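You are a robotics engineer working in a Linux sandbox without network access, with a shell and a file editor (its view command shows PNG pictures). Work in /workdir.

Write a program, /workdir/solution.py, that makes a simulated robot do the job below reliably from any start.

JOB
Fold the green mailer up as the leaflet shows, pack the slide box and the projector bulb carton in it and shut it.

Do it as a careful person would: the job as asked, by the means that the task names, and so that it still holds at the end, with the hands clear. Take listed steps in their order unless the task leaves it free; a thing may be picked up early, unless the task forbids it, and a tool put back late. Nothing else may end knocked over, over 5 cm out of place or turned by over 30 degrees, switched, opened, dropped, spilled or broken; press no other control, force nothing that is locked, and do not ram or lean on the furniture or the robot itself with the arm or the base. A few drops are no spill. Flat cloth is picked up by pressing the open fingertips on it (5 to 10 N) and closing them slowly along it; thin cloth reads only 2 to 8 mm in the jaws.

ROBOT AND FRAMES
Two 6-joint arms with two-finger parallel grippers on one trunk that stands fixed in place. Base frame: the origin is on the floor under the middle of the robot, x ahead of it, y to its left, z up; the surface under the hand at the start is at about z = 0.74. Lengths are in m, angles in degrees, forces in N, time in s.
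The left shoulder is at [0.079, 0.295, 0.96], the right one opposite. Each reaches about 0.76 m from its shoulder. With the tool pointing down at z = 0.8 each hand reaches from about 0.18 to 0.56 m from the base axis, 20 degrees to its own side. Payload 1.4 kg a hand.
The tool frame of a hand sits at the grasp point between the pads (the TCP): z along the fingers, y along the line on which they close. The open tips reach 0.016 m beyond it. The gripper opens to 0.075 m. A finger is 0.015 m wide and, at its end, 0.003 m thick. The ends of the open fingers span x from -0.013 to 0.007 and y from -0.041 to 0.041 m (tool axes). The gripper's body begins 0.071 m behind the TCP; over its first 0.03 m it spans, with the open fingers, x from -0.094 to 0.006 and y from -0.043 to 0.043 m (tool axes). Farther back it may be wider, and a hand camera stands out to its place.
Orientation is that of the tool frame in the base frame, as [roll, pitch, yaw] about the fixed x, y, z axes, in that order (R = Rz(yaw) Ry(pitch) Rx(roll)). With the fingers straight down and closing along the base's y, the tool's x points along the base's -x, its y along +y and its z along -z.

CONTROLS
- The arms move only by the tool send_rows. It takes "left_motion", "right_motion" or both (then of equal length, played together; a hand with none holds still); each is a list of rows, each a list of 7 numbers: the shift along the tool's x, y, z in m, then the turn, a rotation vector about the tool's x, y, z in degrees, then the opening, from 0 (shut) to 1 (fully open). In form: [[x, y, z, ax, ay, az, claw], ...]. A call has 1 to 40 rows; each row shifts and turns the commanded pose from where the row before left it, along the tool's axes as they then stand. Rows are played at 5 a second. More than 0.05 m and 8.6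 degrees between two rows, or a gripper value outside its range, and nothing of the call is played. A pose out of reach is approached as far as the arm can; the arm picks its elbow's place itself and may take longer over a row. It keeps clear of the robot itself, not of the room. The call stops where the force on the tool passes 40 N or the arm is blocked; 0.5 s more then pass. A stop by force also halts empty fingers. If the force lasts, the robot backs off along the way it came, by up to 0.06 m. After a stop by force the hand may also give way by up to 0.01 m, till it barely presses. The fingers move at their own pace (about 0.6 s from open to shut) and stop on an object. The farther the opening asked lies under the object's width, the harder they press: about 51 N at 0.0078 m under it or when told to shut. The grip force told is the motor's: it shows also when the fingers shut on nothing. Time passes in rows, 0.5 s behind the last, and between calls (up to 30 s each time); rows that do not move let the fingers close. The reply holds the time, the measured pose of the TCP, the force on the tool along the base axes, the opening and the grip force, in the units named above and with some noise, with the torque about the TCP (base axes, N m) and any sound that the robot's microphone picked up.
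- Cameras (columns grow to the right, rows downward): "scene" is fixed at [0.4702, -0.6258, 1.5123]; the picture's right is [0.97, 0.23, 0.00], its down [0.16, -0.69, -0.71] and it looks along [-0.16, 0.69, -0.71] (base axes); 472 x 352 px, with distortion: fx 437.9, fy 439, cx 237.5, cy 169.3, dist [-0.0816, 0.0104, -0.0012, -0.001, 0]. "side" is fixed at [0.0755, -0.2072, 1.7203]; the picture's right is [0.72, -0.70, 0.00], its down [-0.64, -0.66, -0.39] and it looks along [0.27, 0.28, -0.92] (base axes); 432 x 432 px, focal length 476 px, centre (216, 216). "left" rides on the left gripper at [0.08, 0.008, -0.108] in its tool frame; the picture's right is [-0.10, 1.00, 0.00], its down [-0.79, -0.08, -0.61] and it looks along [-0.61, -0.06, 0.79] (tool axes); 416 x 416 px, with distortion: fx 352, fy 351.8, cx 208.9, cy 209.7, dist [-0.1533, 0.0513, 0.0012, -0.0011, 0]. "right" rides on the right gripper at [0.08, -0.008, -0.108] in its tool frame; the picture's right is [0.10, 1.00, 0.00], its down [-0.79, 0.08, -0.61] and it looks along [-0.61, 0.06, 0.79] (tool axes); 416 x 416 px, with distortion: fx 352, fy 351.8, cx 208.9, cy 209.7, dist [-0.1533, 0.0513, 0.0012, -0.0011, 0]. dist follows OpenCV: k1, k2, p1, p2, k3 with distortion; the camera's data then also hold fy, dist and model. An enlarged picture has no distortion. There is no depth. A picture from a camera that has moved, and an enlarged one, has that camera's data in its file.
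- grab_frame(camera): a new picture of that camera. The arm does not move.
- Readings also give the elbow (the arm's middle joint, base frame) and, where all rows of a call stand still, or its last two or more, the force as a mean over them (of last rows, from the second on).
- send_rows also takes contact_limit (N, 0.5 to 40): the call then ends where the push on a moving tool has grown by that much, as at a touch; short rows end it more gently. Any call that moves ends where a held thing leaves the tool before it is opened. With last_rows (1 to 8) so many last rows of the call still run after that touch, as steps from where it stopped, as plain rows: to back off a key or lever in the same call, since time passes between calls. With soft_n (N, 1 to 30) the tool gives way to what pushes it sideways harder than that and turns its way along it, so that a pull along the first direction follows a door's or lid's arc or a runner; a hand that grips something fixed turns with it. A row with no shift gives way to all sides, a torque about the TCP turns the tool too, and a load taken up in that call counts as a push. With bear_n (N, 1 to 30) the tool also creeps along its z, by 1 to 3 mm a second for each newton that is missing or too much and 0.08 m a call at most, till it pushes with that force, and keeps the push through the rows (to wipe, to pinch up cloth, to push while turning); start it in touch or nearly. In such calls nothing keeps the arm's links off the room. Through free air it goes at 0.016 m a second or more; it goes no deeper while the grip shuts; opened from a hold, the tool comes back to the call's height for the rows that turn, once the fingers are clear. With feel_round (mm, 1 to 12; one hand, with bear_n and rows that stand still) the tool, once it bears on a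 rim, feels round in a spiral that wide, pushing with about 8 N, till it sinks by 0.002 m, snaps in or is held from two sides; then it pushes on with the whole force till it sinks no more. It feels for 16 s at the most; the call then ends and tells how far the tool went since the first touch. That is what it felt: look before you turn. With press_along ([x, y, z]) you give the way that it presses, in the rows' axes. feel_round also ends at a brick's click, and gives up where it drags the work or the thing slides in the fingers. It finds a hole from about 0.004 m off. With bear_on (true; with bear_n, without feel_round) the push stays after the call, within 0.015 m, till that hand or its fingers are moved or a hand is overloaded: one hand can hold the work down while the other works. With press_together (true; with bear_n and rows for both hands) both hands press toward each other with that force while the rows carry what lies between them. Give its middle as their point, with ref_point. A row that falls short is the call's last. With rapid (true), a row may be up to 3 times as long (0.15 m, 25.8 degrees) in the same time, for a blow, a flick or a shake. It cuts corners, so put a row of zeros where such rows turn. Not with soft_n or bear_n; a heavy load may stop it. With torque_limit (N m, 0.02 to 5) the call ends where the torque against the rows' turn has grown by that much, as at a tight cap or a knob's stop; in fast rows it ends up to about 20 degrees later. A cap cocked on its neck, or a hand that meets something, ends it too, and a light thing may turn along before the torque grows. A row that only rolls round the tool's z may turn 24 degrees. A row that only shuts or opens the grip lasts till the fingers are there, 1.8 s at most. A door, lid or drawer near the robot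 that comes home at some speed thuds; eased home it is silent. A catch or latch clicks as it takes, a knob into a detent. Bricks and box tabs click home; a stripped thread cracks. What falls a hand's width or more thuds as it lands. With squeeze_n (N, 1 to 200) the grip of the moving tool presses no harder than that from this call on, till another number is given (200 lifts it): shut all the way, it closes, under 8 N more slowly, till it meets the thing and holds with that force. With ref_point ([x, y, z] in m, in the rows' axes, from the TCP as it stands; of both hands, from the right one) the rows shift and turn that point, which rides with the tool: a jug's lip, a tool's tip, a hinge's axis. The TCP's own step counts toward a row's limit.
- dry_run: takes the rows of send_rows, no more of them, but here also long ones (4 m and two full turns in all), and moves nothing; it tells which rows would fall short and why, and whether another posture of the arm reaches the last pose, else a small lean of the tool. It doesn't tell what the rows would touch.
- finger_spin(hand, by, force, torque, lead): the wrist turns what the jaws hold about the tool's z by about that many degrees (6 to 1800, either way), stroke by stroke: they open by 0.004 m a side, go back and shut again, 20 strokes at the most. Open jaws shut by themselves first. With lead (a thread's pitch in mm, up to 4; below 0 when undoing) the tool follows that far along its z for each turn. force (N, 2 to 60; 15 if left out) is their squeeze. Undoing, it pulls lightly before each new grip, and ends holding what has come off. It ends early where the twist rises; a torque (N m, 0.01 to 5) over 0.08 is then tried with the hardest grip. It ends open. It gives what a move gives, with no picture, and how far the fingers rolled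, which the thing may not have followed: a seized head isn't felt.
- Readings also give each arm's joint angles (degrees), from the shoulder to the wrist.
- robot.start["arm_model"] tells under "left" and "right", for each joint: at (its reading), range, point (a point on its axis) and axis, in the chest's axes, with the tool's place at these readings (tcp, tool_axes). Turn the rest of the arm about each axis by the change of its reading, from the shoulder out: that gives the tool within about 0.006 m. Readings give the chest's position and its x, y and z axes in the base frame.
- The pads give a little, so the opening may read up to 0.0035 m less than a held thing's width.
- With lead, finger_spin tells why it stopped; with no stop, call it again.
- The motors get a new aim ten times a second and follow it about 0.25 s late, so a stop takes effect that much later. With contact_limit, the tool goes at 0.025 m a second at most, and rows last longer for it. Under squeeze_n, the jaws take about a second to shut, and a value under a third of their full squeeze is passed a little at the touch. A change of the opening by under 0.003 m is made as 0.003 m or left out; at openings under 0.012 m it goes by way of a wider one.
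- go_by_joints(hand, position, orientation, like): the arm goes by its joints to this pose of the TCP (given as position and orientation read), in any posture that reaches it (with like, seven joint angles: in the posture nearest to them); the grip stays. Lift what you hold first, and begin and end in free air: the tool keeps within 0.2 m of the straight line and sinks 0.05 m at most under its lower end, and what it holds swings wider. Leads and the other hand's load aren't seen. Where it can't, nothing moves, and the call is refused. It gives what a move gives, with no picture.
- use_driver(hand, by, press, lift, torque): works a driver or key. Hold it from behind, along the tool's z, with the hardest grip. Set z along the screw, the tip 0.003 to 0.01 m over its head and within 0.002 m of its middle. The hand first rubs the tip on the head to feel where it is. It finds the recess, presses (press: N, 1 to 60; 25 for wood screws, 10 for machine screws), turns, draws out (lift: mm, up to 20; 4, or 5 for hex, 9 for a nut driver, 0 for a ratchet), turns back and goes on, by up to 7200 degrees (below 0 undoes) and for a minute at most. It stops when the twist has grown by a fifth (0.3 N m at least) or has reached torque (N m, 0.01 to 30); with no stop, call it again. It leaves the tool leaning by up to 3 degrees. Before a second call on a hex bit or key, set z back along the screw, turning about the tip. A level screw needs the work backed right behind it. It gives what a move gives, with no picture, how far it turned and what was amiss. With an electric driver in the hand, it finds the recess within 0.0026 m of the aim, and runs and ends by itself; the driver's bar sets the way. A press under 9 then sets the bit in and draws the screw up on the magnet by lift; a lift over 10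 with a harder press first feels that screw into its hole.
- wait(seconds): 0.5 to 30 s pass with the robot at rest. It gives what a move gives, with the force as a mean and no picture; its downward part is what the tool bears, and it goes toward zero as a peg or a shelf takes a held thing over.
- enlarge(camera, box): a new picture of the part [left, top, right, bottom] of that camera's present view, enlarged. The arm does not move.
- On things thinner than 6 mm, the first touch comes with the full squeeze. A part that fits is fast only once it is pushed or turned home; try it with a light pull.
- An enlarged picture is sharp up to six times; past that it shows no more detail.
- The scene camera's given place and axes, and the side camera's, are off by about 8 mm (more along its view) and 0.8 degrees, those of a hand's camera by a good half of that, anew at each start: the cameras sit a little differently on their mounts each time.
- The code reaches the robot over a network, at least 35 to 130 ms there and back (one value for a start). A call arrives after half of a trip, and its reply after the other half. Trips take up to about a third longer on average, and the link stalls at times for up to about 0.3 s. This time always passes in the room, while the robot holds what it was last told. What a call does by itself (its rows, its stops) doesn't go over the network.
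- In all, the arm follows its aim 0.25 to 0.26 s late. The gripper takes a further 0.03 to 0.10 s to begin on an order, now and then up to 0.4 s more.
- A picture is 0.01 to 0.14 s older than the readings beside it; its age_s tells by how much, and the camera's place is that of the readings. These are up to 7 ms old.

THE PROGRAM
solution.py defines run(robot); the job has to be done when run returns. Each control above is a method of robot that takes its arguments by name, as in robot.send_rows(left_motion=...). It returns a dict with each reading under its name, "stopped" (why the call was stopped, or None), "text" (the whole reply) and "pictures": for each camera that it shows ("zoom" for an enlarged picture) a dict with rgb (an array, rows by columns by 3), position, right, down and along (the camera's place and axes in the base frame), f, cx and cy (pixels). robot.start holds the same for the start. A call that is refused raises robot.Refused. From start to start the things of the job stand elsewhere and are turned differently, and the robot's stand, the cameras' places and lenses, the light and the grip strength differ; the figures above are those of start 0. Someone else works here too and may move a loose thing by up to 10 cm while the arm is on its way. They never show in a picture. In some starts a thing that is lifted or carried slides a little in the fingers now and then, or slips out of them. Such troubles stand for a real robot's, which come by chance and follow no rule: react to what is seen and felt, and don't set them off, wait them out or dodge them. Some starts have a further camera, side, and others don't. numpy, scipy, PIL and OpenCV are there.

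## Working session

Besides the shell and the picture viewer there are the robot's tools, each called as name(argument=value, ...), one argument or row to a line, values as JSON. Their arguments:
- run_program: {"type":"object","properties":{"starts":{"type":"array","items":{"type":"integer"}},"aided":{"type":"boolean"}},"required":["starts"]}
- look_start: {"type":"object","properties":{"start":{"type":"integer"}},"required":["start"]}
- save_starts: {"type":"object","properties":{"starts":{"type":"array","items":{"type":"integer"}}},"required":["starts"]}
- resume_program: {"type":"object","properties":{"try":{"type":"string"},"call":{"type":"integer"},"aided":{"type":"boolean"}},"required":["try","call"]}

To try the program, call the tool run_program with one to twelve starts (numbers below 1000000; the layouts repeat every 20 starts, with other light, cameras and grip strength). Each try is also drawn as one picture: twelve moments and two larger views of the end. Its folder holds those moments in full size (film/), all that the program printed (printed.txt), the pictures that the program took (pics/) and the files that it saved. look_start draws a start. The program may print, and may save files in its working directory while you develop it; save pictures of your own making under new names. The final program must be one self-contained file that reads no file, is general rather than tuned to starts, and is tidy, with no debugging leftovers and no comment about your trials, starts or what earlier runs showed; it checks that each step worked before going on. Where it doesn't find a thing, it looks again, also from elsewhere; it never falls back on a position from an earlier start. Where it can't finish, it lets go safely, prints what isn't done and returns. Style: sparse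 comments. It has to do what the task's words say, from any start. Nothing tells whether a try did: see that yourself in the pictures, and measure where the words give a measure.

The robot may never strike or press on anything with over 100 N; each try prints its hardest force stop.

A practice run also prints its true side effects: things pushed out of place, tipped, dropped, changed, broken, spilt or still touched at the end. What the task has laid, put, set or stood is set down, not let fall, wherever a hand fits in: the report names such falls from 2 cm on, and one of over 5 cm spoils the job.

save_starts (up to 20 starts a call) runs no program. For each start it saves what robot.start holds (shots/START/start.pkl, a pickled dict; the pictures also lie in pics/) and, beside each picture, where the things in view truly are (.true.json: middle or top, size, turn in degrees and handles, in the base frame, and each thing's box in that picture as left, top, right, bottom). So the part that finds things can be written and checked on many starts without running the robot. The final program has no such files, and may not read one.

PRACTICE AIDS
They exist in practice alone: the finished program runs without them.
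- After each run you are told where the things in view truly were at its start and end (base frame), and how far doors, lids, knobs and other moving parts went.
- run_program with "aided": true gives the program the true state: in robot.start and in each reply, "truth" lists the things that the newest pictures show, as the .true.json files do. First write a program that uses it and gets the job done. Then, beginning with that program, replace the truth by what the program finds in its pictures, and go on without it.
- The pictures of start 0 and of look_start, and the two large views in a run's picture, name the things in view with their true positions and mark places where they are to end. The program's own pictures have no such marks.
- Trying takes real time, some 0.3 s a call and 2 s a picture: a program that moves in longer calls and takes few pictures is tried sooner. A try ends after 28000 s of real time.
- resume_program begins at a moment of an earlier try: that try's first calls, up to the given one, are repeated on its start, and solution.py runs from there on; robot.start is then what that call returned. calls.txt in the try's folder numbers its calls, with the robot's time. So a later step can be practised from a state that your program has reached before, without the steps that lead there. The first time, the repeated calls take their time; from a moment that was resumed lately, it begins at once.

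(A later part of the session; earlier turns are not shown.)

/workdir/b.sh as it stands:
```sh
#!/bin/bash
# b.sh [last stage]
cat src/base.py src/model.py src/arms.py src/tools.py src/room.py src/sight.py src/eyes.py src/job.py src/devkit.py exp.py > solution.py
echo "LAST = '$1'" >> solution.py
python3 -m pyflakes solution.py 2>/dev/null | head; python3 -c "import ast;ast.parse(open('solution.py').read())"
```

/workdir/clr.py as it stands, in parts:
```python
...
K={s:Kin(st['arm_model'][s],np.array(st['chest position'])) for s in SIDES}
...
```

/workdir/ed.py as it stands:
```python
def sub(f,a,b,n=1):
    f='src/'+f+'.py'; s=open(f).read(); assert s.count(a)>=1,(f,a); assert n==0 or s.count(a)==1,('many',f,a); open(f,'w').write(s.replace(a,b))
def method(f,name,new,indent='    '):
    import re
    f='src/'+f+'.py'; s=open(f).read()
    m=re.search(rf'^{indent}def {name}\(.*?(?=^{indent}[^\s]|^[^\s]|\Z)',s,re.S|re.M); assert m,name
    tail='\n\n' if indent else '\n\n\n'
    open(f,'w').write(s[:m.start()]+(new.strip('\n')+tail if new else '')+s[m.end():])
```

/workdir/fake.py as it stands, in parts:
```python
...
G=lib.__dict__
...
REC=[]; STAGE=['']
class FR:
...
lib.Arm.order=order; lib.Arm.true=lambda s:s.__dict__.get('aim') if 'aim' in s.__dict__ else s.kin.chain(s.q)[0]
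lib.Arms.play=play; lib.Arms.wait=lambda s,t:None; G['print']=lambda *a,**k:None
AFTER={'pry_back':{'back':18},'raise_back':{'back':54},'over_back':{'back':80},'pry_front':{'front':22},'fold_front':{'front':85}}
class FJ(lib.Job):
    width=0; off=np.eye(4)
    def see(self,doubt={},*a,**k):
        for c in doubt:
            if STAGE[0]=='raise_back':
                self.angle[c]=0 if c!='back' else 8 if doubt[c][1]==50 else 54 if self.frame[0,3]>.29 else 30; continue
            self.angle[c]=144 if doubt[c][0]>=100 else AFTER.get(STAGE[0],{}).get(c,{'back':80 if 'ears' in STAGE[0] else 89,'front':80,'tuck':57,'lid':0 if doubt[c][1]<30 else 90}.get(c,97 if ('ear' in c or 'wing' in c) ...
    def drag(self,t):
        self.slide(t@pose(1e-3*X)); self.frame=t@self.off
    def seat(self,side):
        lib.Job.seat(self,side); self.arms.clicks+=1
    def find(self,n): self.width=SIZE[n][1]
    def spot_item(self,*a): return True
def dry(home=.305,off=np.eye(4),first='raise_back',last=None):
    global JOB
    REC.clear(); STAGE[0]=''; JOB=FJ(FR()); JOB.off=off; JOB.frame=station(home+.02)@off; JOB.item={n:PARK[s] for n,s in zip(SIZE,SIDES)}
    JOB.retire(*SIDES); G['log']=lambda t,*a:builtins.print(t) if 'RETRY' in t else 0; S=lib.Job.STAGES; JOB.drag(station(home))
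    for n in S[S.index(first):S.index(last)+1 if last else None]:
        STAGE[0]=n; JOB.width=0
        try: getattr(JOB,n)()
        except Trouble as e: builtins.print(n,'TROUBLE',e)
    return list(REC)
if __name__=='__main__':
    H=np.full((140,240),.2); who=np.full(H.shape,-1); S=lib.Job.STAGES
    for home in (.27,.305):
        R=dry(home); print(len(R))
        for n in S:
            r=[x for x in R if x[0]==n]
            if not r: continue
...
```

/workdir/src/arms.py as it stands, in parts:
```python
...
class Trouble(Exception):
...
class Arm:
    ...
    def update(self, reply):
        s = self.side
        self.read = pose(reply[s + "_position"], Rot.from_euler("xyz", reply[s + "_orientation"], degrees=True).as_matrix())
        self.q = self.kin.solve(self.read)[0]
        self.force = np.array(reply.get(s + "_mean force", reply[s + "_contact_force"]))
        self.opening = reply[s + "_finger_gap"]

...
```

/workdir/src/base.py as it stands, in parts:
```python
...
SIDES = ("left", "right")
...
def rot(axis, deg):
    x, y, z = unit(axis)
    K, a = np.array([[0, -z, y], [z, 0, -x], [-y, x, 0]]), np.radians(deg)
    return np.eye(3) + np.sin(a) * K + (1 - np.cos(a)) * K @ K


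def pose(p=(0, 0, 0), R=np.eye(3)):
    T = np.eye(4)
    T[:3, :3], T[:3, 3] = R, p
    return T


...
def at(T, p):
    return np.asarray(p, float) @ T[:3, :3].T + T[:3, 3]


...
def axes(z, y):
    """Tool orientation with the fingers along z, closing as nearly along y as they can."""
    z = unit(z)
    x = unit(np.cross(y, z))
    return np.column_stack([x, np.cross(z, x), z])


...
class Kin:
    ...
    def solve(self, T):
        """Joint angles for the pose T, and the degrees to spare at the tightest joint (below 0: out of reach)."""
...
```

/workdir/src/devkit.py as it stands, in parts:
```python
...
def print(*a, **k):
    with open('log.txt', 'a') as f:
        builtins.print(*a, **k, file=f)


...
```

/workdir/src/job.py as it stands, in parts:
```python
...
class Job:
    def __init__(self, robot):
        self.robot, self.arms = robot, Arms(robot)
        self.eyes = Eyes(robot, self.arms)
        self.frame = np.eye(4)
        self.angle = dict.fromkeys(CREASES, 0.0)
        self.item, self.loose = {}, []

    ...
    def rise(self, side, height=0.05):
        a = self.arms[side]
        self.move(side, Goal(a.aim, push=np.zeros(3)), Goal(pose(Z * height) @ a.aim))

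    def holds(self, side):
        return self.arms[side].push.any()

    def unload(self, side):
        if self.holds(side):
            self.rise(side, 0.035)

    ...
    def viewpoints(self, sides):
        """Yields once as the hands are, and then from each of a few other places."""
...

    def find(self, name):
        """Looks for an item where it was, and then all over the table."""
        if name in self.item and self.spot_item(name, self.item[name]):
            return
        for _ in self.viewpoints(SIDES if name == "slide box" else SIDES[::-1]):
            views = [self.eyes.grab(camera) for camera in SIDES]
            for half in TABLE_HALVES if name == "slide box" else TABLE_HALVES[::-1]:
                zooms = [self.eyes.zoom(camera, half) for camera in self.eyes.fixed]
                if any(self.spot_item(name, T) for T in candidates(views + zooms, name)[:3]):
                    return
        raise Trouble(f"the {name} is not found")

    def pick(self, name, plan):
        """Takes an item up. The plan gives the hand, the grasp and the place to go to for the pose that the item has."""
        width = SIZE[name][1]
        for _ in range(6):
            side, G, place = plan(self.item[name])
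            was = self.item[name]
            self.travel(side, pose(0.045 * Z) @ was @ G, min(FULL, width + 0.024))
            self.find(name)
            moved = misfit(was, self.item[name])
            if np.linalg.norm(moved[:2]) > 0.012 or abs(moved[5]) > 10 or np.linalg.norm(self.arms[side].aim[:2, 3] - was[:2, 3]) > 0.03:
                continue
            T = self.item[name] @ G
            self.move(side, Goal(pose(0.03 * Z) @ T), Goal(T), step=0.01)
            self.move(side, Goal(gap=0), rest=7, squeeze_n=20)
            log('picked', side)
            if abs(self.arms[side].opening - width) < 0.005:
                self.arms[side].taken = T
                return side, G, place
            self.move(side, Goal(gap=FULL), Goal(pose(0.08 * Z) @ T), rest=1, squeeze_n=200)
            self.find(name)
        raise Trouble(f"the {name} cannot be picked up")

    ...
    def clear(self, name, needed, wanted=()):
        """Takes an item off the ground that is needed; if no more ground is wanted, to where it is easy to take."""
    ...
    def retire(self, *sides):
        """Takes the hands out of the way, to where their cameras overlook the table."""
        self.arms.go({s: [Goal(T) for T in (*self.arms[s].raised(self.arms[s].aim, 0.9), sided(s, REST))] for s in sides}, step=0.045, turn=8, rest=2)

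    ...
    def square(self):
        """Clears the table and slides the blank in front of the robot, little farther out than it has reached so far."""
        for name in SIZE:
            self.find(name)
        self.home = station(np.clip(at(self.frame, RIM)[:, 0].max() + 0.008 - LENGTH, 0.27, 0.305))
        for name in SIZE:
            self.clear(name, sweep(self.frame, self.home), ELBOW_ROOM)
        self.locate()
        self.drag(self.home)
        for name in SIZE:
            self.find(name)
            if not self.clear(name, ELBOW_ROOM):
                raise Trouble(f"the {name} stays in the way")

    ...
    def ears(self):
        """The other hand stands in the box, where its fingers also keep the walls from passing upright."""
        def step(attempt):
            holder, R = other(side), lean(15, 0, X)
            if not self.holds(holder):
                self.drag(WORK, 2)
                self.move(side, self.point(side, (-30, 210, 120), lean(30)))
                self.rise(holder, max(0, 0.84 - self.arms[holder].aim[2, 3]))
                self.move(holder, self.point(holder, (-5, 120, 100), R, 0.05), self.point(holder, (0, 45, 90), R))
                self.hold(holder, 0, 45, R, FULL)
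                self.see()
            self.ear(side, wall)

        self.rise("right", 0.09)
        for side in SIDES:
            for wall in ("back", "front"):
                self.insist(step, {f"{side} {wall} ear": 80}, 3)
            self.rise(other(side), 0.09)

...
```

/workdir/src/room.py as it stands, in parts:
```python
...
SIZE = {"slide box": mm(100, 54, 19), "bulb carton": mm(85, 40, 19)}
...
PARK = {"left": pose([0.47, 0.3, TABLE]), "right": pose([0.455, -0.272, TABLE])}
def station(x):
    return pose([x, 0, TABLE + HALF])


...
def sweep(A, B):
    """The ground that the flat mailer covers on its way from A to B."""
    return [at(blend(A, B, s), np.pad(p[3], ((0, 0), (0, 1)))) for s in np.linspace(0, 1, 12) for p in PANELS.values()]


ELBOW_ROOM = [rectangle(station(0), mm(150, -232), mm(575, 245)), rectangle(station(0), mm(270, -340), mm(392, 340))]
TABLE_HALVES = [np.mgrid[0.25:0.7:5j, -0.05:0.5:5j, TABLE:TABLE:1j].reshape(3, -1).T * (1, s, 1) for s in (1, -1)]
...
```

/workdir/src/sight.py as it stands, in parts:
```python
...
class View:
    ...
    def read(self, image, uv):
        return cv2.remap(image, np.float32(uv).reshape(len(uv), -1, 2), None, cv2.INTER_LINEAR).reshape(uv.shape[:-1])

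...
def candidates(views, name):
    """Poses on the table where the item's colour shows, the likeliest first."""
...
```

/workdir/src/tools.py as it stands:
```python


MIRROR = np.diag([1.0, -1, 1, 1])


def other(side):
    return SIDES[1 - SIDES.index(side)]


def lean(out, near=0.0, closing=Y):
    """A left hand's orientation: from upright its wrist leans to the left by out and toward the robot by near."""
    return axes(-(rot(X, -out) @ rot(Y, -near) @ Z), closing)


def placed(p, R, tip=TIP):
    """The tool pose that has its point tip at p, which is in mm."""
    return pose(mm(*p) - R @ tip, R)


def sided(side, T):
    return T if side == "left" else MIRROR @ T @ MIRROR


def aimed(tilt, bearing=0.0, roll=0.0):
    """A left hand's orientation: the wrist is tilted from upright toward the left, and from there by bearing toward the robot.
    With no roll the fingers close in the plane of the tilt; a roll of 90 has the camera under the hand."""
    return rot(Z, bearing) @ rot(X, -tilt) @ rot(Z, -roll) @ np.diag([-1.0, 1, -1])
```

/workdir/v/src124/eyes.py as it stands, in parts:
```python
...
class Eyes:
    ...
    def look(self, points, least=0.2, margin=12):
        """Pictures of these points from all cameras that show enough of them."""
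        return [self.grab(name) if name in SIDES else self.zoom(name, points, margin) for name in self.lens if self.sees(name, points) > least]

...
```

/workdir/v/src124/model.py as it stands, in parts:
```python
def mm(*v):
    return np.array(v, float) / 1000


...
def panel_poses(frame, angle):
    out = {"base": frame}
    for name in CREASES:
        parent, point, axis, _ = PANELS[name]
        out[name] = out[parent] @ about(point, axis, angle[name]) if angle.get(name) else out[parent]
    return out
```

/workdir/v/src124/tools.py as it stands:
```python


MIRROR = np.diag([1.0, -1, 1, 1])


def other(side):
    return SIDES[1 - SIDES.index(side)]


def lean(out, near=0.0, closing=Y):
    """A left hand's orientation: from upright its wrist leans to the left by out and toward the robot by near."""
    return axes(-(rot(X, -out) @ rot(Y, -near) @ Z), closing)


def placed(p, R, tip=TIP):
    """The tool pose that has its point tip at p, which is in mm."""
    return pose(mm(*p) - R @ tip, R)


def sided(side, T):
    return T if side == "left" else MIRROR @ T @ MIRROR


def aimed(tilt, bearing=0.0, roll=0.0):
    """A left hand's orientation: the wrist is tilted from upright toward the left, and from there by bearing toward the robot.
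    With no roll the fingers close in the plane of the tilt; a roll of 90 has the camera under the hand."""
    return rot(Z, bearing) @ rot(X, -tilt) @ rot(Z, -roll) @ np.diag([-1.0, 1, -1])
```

```bash
cd /workdir; cat > e2.py <<'E'
from ed import *
sub('job','''    def unload(self, side):
        if self.holds(side):
            self.rise(side, 0.035)''','''    def unload(self, side, height=0.035):
        if self.holds(side):
            self.rise(side, height)''')
sub('job','self.rise(other(side), 0.09)','self.unload(other(side), 0.09)')
sub('job','''        self.rise("right", 0.09)
        for side in SIDES:''','''        self.unload("right", 0.09)
        for side in SIDES:''')
method('job','find','''
    def find(self, name):
        """Looks for an item where it was, and then all over the table."""
        if name in self.item and self.spot_item(name, self.item[name]):
            return
        order = 1 if name == "slide box" else -1
        for _ in self.viewpoints(SIDES[::order]):
            for half in TABLE_HALVES[::order]:
                if any(self.spot_item(name, T) for T in candidates(self.eyes.look(half, 0.15), name)[:3]):
                    return
        raise Trouble(f"the {name} is not found")
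''')
sub('job','''        for name in SIZE:
            self.clear(name, sweep(self.frame, self.home), ELBOW_ROOM)
''','''        cleared = {name: self.clear(name, sweep(self.frame, self.home), ELBOW_ROOM) for name in SIZE}
''')
sub('job','''            self.find(name)
            if not self.clear(name, ELBOW_ROOM):''','''            if not cleared[name]:
                self.find(name)
            if not self.clear(name, ELBOW_ROOM):''')
sub('job','self.frame = np.eye(4)\n','self.frame = self.home = np.eye(4)\n')
s=open('fake.py').read()
a=s.index("AFTER={"); b=s.index("if __name__")
s=s[:a]+'''class FJ(lib.Job):
    width=0; off=np.eye(4); ear_rest=17; lids=[0,78,90,92]
    def see(self,doubt={}):
        f=sys._getframe(1).f_code.co_name
        for c,(lo,hi) in doubt.items():
            if c=='left back ear' and f!='ear': v=self.ear_rest
            elif c=='back': v={'lift_back':54 if self.frame[0,3]>.29 else 30,'over_back':144 if lo>=100 else 84,'ear':63,'prop_back':84}[f]
            elif c=='front': v={'pry_front':22,'over_front':85,'ear':70}[f]
            elif c=='lid': v=self.lids.pop(0)
            else: v=57 if c=='tuck' else 97 if 'ear' in c or 'wing' in c else self.angle[c]
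            self.angle[c]=v
    def slide(self,t):
        lib.Job.slide(self,t); self.frame=t@self.off
    def seat(self,side):
        lib.Job.seat(self,side); self.arms.clicks+=1
    def find(self,n): self.width=SIZE[n][1]
    def spot_item(self,n,T): self.k=getattr(self,'k',0)+1; return self.k%3==0
STAGES=[s.__name__ for _,s in lib.STEPS]
def dry(home=.305,off=np.eye(4),first='raise_back',last=None,**kw):
    global JOB
    REC.clear(); STAGE[0]=''; JOB=FJ(FR()); JOB.lids=[0,78,90,48,48,78,90,75,85,92]; JOB.__dict__.update(kw); JOB.off=off; JOB.home=station(home); JOB.frame=station(home+.02)@off; JOB.item={n:PARK[s] for n,s in zip(SIZE,SIDES)}
    JOB.retire(*SIDES); S=STAGES; JOB.drag(station(home))
    for n in S[S.index(first):S.index(last)+1 if last else None]:
        STAGE[0]=n; JOB.width=0
        try: getattr(JOB,n)()
        except Trouble as e: builtins.print(n,'TROUBLE',e)
    return list(REC)
'''+s[b:].replace('S=lib.Job.STAGES','S=STAGES')
s=s.replace("'peek')","'peek','log_lean')").replace("; G['print']=lambda *a,**k:None","")
open('fake.py','w').write(s)
E
python3 e2.py && ./b.sh && python3 fake.py
```

```text
Drawing back, as the left hand cannot reach [0.38 0.13 0.81].Traceback (most recent call last):
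  File "<string>", line 121, in attempt
  File "<string>", line 136, in insist
  File "<string>", line 443, in over_back
  File "<string>", line 68, in move
  File "<string>", line 136, in go
  File "/workdir/fake.py", line 16, in order
    r=_order(self,T,gap,push,tip); REC.append((STAGE[0],self.side,self.aim,max(gap,self.opening if gap==0 else 0),JOB.frame,dict(JOB.angle),self.solve(self.aim)[1],np.linalg.norm(turn_of(self.aim[:3,:3].T@T[:3,:3])))); return r
  File "<string>", line 80, in order
lib.Trouble: the left hand cannot reach [0.38 0.13 0.81]

During handling of the above exception, another exception occurred:

Traceback (most recent call last):
  File "/workdir/fake.py", line 49, in <module>
    R=dry(home); print(len(R))
  File "/workdir/fake.py", line 43, in dry
    try: getattr(JOB,n)()
         ~~~~~~~~~~~~~~^^
  File "<string>", line 467, in back_wall
  File "<string>", line 135, in insist
  File "<string>", line 125, in attempt
  File "<string>", line 359, in locate
  File "/workdir/fake.py", line 25, in see
    elif c=='back': v={'lift_back':54 if self.frame[0,3]>.29 else 30,'over_back':144 if lo>=100 else 84,'ear':63,'prop_back':84}[f]
                      ~~~~~~~~~~~~~~~~~~~~~~~~~~~~~~~~~~~~~~~~~~~~~~~~~~~~~~~~~~~~~~~~~~~~~~~~~~~~~~~~~~~~~~~~~~~~~~~~~~~~~~~~~~^^^
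KeyError: 'locate'
```

```bash
cd /workdir; cat > q11.py <<'E'
from clr import *
exec(open('src/tools.py').read())
def grip(F,a,ear,beta=57,away=0):
    T=panel_poses(np.eye(4),{'back':a,'left back ear':ear})['left back ear']; R=T[:3,:3]@axes(rot(Z,-beta)@-Y,Z)
    return F@placed(1000*at(T,mm(85,106,0))-away*R[:,2],R)
for x,a in ((.305,46),(.305,52),(.305,60),(.34,62)):
  F=pose([x,0,.7415])
  for beta in (57,45,33):
    print(x,a,beta,*[f"| e{e} {K['left'].solve(grip(F,a,e,beta))[0][3:].round().astype(int)} {min(K['left'].solve(grip(F,a,e,beta,w))[1] for w in (0,75)):.0f}" for e in (3,10,17,25)])
E
python3 q11.py
```

```text
0.305 46 57 | e3 [ 75  52 101] -6 | e10 [ 68  52 111] 2 | e17 [ 62  54 120] -2 | e25 [ 56  55 131] -13
0.305 46 45 | e3 [ 67  42 100] 3 | e10 [ 57  43 111] 7 | e17 [ 48  45 122] -4 | e25 [ 39  47 135] -17
0.305 46 33 | e3 [ 57  31 100] 10 | e10 [ 43  33 113] 5 | e17 [ 30  35 127] -9 | e25 [ 18  40 141] -23
0.305 52 57 | e3 [ 66  52 102] 4 | e10 [ 59  53 112] 6 | e17 [ 53  54 121] -3 | e25 [ 47  56 132] -14
0.305 52 45 | e3 [ 58  42 101] 11 | e10 [ 48  43 112] 6 | e17 [ 39  45 123] -5 | e25 [ 30  48 135] -17
0.305 52 33 | e3 [ 49  32 100] 17 | e10 [ 35  33 114] 4 | e17 [ 21  36 127] -9 | e25 [  8  40 142] -24
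0.305 60 57 | e3 [ 55  53 103] 15 | e10 [ 48  54 113] 5 | e17 [ 41  56 123] -5 | e25 [ 35  58 134] -16
0.305 60 45 | e3 [ 47  43 101] 17 | e10 [ 36  44 112] 6 | e17 [ 27  46 124] -6 | e25 [ 17  50 136] -18
0.305 60 33 | e3 [ 38  32 101] 17 | e10 [ 23  34 114] 4 | e17 [  9  36 128] -10 | e25 [ -5  42 142] -24
0.34 62 57 | e3 [ 58  54 103] 12 | e10 [ 51  55 112] 6 | e17 [ 44  56 122] -4 | e25 [ 37  59 133] -15
0.34 62 45 | e3 [ 51  43 101] 17 | e10 [ 40  44 112] 6 | e17 [ 30  46 123] -5 | e25 [ 20  50 135] -17
0.34 62 33 | e3 [ 42  32 100] 18 | e10 [ 26  34 114] 4 | e17 [ 12  37 127] -9 | e25 [ -2  42 141] -23
```

```bash
cd /workdir; ls; wc -l src/*.py; cat b.sh; cat fake.py
```

```text
b.sh
cal1.py
cal2.py
cal3.py
clr.py
col.py
d1.py
d10.py
d11.py
d12.py
d13.py
d14.py
d15.py
d2.py
d3.py
d4.py
d5.py
d6.py
d7.py
d8.py
d9.py
dev.py
dry1.py
dry2.py
dry3.py
dry4.py
e1.py
e2.py
ed.py
exp.py
exp_roll.py
fake.py
fr1.py
fr2.py
g1.py
lay.py
lg.sh
lib.py
mont.py
opt.py
p1.py
p10.py
p11.py
p12.py
p13.py
p14.py
p2.py
p3.py
p4.py
p5.py
p6.py
p7.py
p8.py
p9.py
pics
plot.py
pre.py
q1.py
q10.py
q11.py
q2.py
q3.py
q4.py
q5.py
q6.py
q7.py
q8.py
q9.py
runs
shots
show.sh
solution.py
src
st.sh
start0
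sv.py
t1.py
v
    23 src/aid.py
   176 src/arms.py
   110 src/base.py
    20 src/cam0.py
    72 src/ctl0.py
   156 src/devkit.py
   124 src/devkit_old.py
    85 src/eyes.py
   872 src/job.py
   155 src/job_old1.py
   606 src/job_old2.py
   694 src/job_old3.py
   778 src/job_old4.py
    45 src/model.py
    64 src/room.py
   232 src/sight.py
    27 src/tools.py
  4239 total
#!/bin/bash
# b.sh [last stage]
cat src/base.py src/model.py src/arms.py src/tools.py src/room.py src/sight.py src/eyes.py src/job.py src/devkit.py exp.py > solution.py
echo "LAST = '$1'" >> solution.py
python3 -m pyflakes solution.py 2>/dev/null | head; python3 -c "import ast;ast.parse(open('solution.py').read())"
from lib import *
import lib, clr, builtins
G=lib.__dict__
G['f3']=lambda *a:''
for n in ('log','log_see','log_shot','log_item','log_survey','peek','log_lean'): G[n]=lambda *a,**k:None
exec(open('src/job.py').read(),G)
REC=[]; STAGE=['']
class FR:
    def __init__(s): s.start=pickle.load(open('shots/18/start.pkl','rb'))
def play(self,orders,**o):
    for s,r in orders.items():
        a=self[s]; a.cmd=a.read=r[-1][0]; a.q=a.kin.solve(a.read)[0]; a.opening=max(a.gap,JOB.width if a.gap==0 and o.get('squeeze_n') else 0)
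    if STAGE[0].startswith('seat') and o.get('rest',1): pass
_order=lib.Arm.order
def order(self,T,gap,push,tip):
    r=_order(self,T,gap,push,tip); REC.append((STAGE[0],self.side,self.aim,max(gap,self.opening if gap==0 else 0),JOB.frame,dict(JOB.angle),self.solve(self.aim)[1],np.linalg.norm(turn_of(self.aim[:3,:3].T@T[:3,:3])))); return r
lib.Arm.order=order; lib.Arm.true=lambda s:s.__dict__.get('aim') if 'aim' in s.__dict__ else s.kin.chain(s.q)[0]
lib.Arms.play=play; lib.Arms.wait=lambda s,t:None
class FJ(lib.Job):
    width=0; off=np.eye(4); ear_rest=17; lids=[0,78,90,92]
    def see(self,doubt={}):
        f=sys._getframe(1).f_code.co_name
        for c,(lo,hi) in doubt.items():
            if c=='left back ear' and f!='ear': v=self.ear_rest
            elif c=='back': v={'lift_back':54 if self.frame[0,3]>.29 else 30,'over_back':144 if lo>=100 else 84,'ear':63,'prop_back':84}[f]
            elif c=='front': v={'pry_front':22,'over_front':85,'ear':70}[f]
            elif c=='lid': v=self.lids.pop(0)
            else: v=57 if c=='tuck' else 97 if 'ear' in c or 'wing' in c else self.angle[c]
            self.angle[c]=v
    def slide(self,t):
        lib.Job.slide(self,t); self.frame=t@self.off
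    def seat(self,side):
        lib.Job.seat(self,side); self.arms.clicks+=1
    def find(self,n): self.width=SIZE[n][1]
    def spot_item(self,n,T): self.k=getattr(self,'k',0)+1; return self.k%3==0
STAGES=[s.__name__ for _,s in lib.STEPS]
def dry(home=.305,off=np.eye(4),first='raise_back',last=None,**kw):
    global JOB
    REC.clear(); STAGE[0]=''; JOB=FJ(FR()); JOB.lids=[0,78,90,48,48,78,90,75,85,92]; JOB.__dict__.update(kw); JOB.off=off; JOB.home=station(home); JOB.frame=station(home+.02)@off; JOB.item={n:PARK[s] for n,s in zip(SIZE,SIDES)}
    JOB.retire(*SIDES); S=STAGES; JOB.drag(station(home))
    for n in S[S.index(first):S.index(last)+1 if last else None]:
        STAGE[0]=n; JOB.width=0
        try: getattr(JOB,n)()
        except Trouble as e: builtins.print(n,'TROUBLE',e)
    return list(REC)
if __name__=='__main__':
    H=np.full((140,240),.2); who=np.full(H.shape,-1); S=STAGES
    for home in (.27,.305):
        R=dry(home); print(len(R))
        for n in S:
            r=[x for x in R if x[0]==n]
            if not r: continue
            pl=[];
            for x in r:
                P=np.vstack(list(clr.body(x[1],x[2],x[3])[0].values()))
                d=np.maximum(np.array([-1,-1,.80])-P[:,:3],P[:,:3]-[.16,1,.89]); pl.append((np.linalg.norm(np.maximum(d,0),axis=1)-P[:,3]).min())
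                if n=='pack': continue
                for p in P[P[:,2]-P[:,3]<.82]:
                    k=int(p[3]/.005+.5); i,j=int((.75-p[0])/.005),int((.6-p[1])/.005); dd=p[3]**2-.005**2*(np.mgrid[-k:k+1,-k:k+1]**2).sum(0); h=np.where(dd>-1e-5,p[2]-np.sqrt(np.abs(dd))-.74,1); sl=np.s_[i-k:i+k+1,j-k:j+k+1]
                    who[sl]=np.where(h<H[sl],S.index(n),who[sl]); H[sl]=np.minimum(H[sl],h)
            if min(x[6] for x in r)<8 or min(pl)<.02: print(home,n,len(r),'spare %.0f lean %.0f plate %.0f'%(min(x[6] for x in r),max(x[7] for x in r),1000*min(pl)))
    im=np.full(H.shape+(3,),255,np.uint8)
    for h,c in ((.06,(220,220,220)),(.042,(150,220,220)),(.031,(80,160,255)),(.022,(90,90,240))): im[H<h]=c
    im=cv2.resize(im,None,fx=6,fy=6,interpolation=0); px=lambda P:(np.c_[(.6-P[:,1]),(.75-P[:,0])]*1200).astype(np.int32)
    for v in np.arange(-.5,.6,.1): cv2.line(im,*map(tuple,px(np.array([[.05,v],[.75,v]])).tolist()),(120,120,120),1); cv2.putText(im,f'{v:.1f}',tuple(px(np.array([[.63,v]]))[0].tolist()),0,.5,0)
    for v in np.arange(.1,.75,.1): cv2.line(im,*map(tuple,px(np.array([[v,-.6],[v,.6]])).tolist()),(120,120,120),1); cv2.putText(im,f'{v:.1f}',tuple(px(np.array([[v,.43]]))[0].tolist()),0,.5,0)
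    for i in range(2,140,5):
        for j in range(2,240,5):
            if H[i,j]<.042: cv2.putText(im,str(who[i,j]),(j*6-6,i*6+6),0,.4,0)
    for s,n in zip(SIDES,SIZE): cv2.polylines(im,[px(footprint(n,PARK[s]))],True,(255,0,0),2)
    for k in range(20):
        for n,t in truth_of(k).items():
            if 'size' in t and 'centre' in t and not n.startswith('green') and 'goal' not in n and max(t['size'])<.6:
                h=np.array(t['size'])/2; c=(200,0,200) if 'leaflet' in n else (0,160,0) if any(n.endswith(i) for i in SIZE) else (0,0,0)
                if n.startswith('green') or (c==(0,160,0) and 1): continue
                cv2.polylines(im,[px(rectangle(pose(t['centre'],rot(Z,t.get('yaw',0))),-h,h))],True,c,1)
    cv2.imwrite('v/a.png',im[0:700,200:1250]); print(list(enumerate(S)))
```

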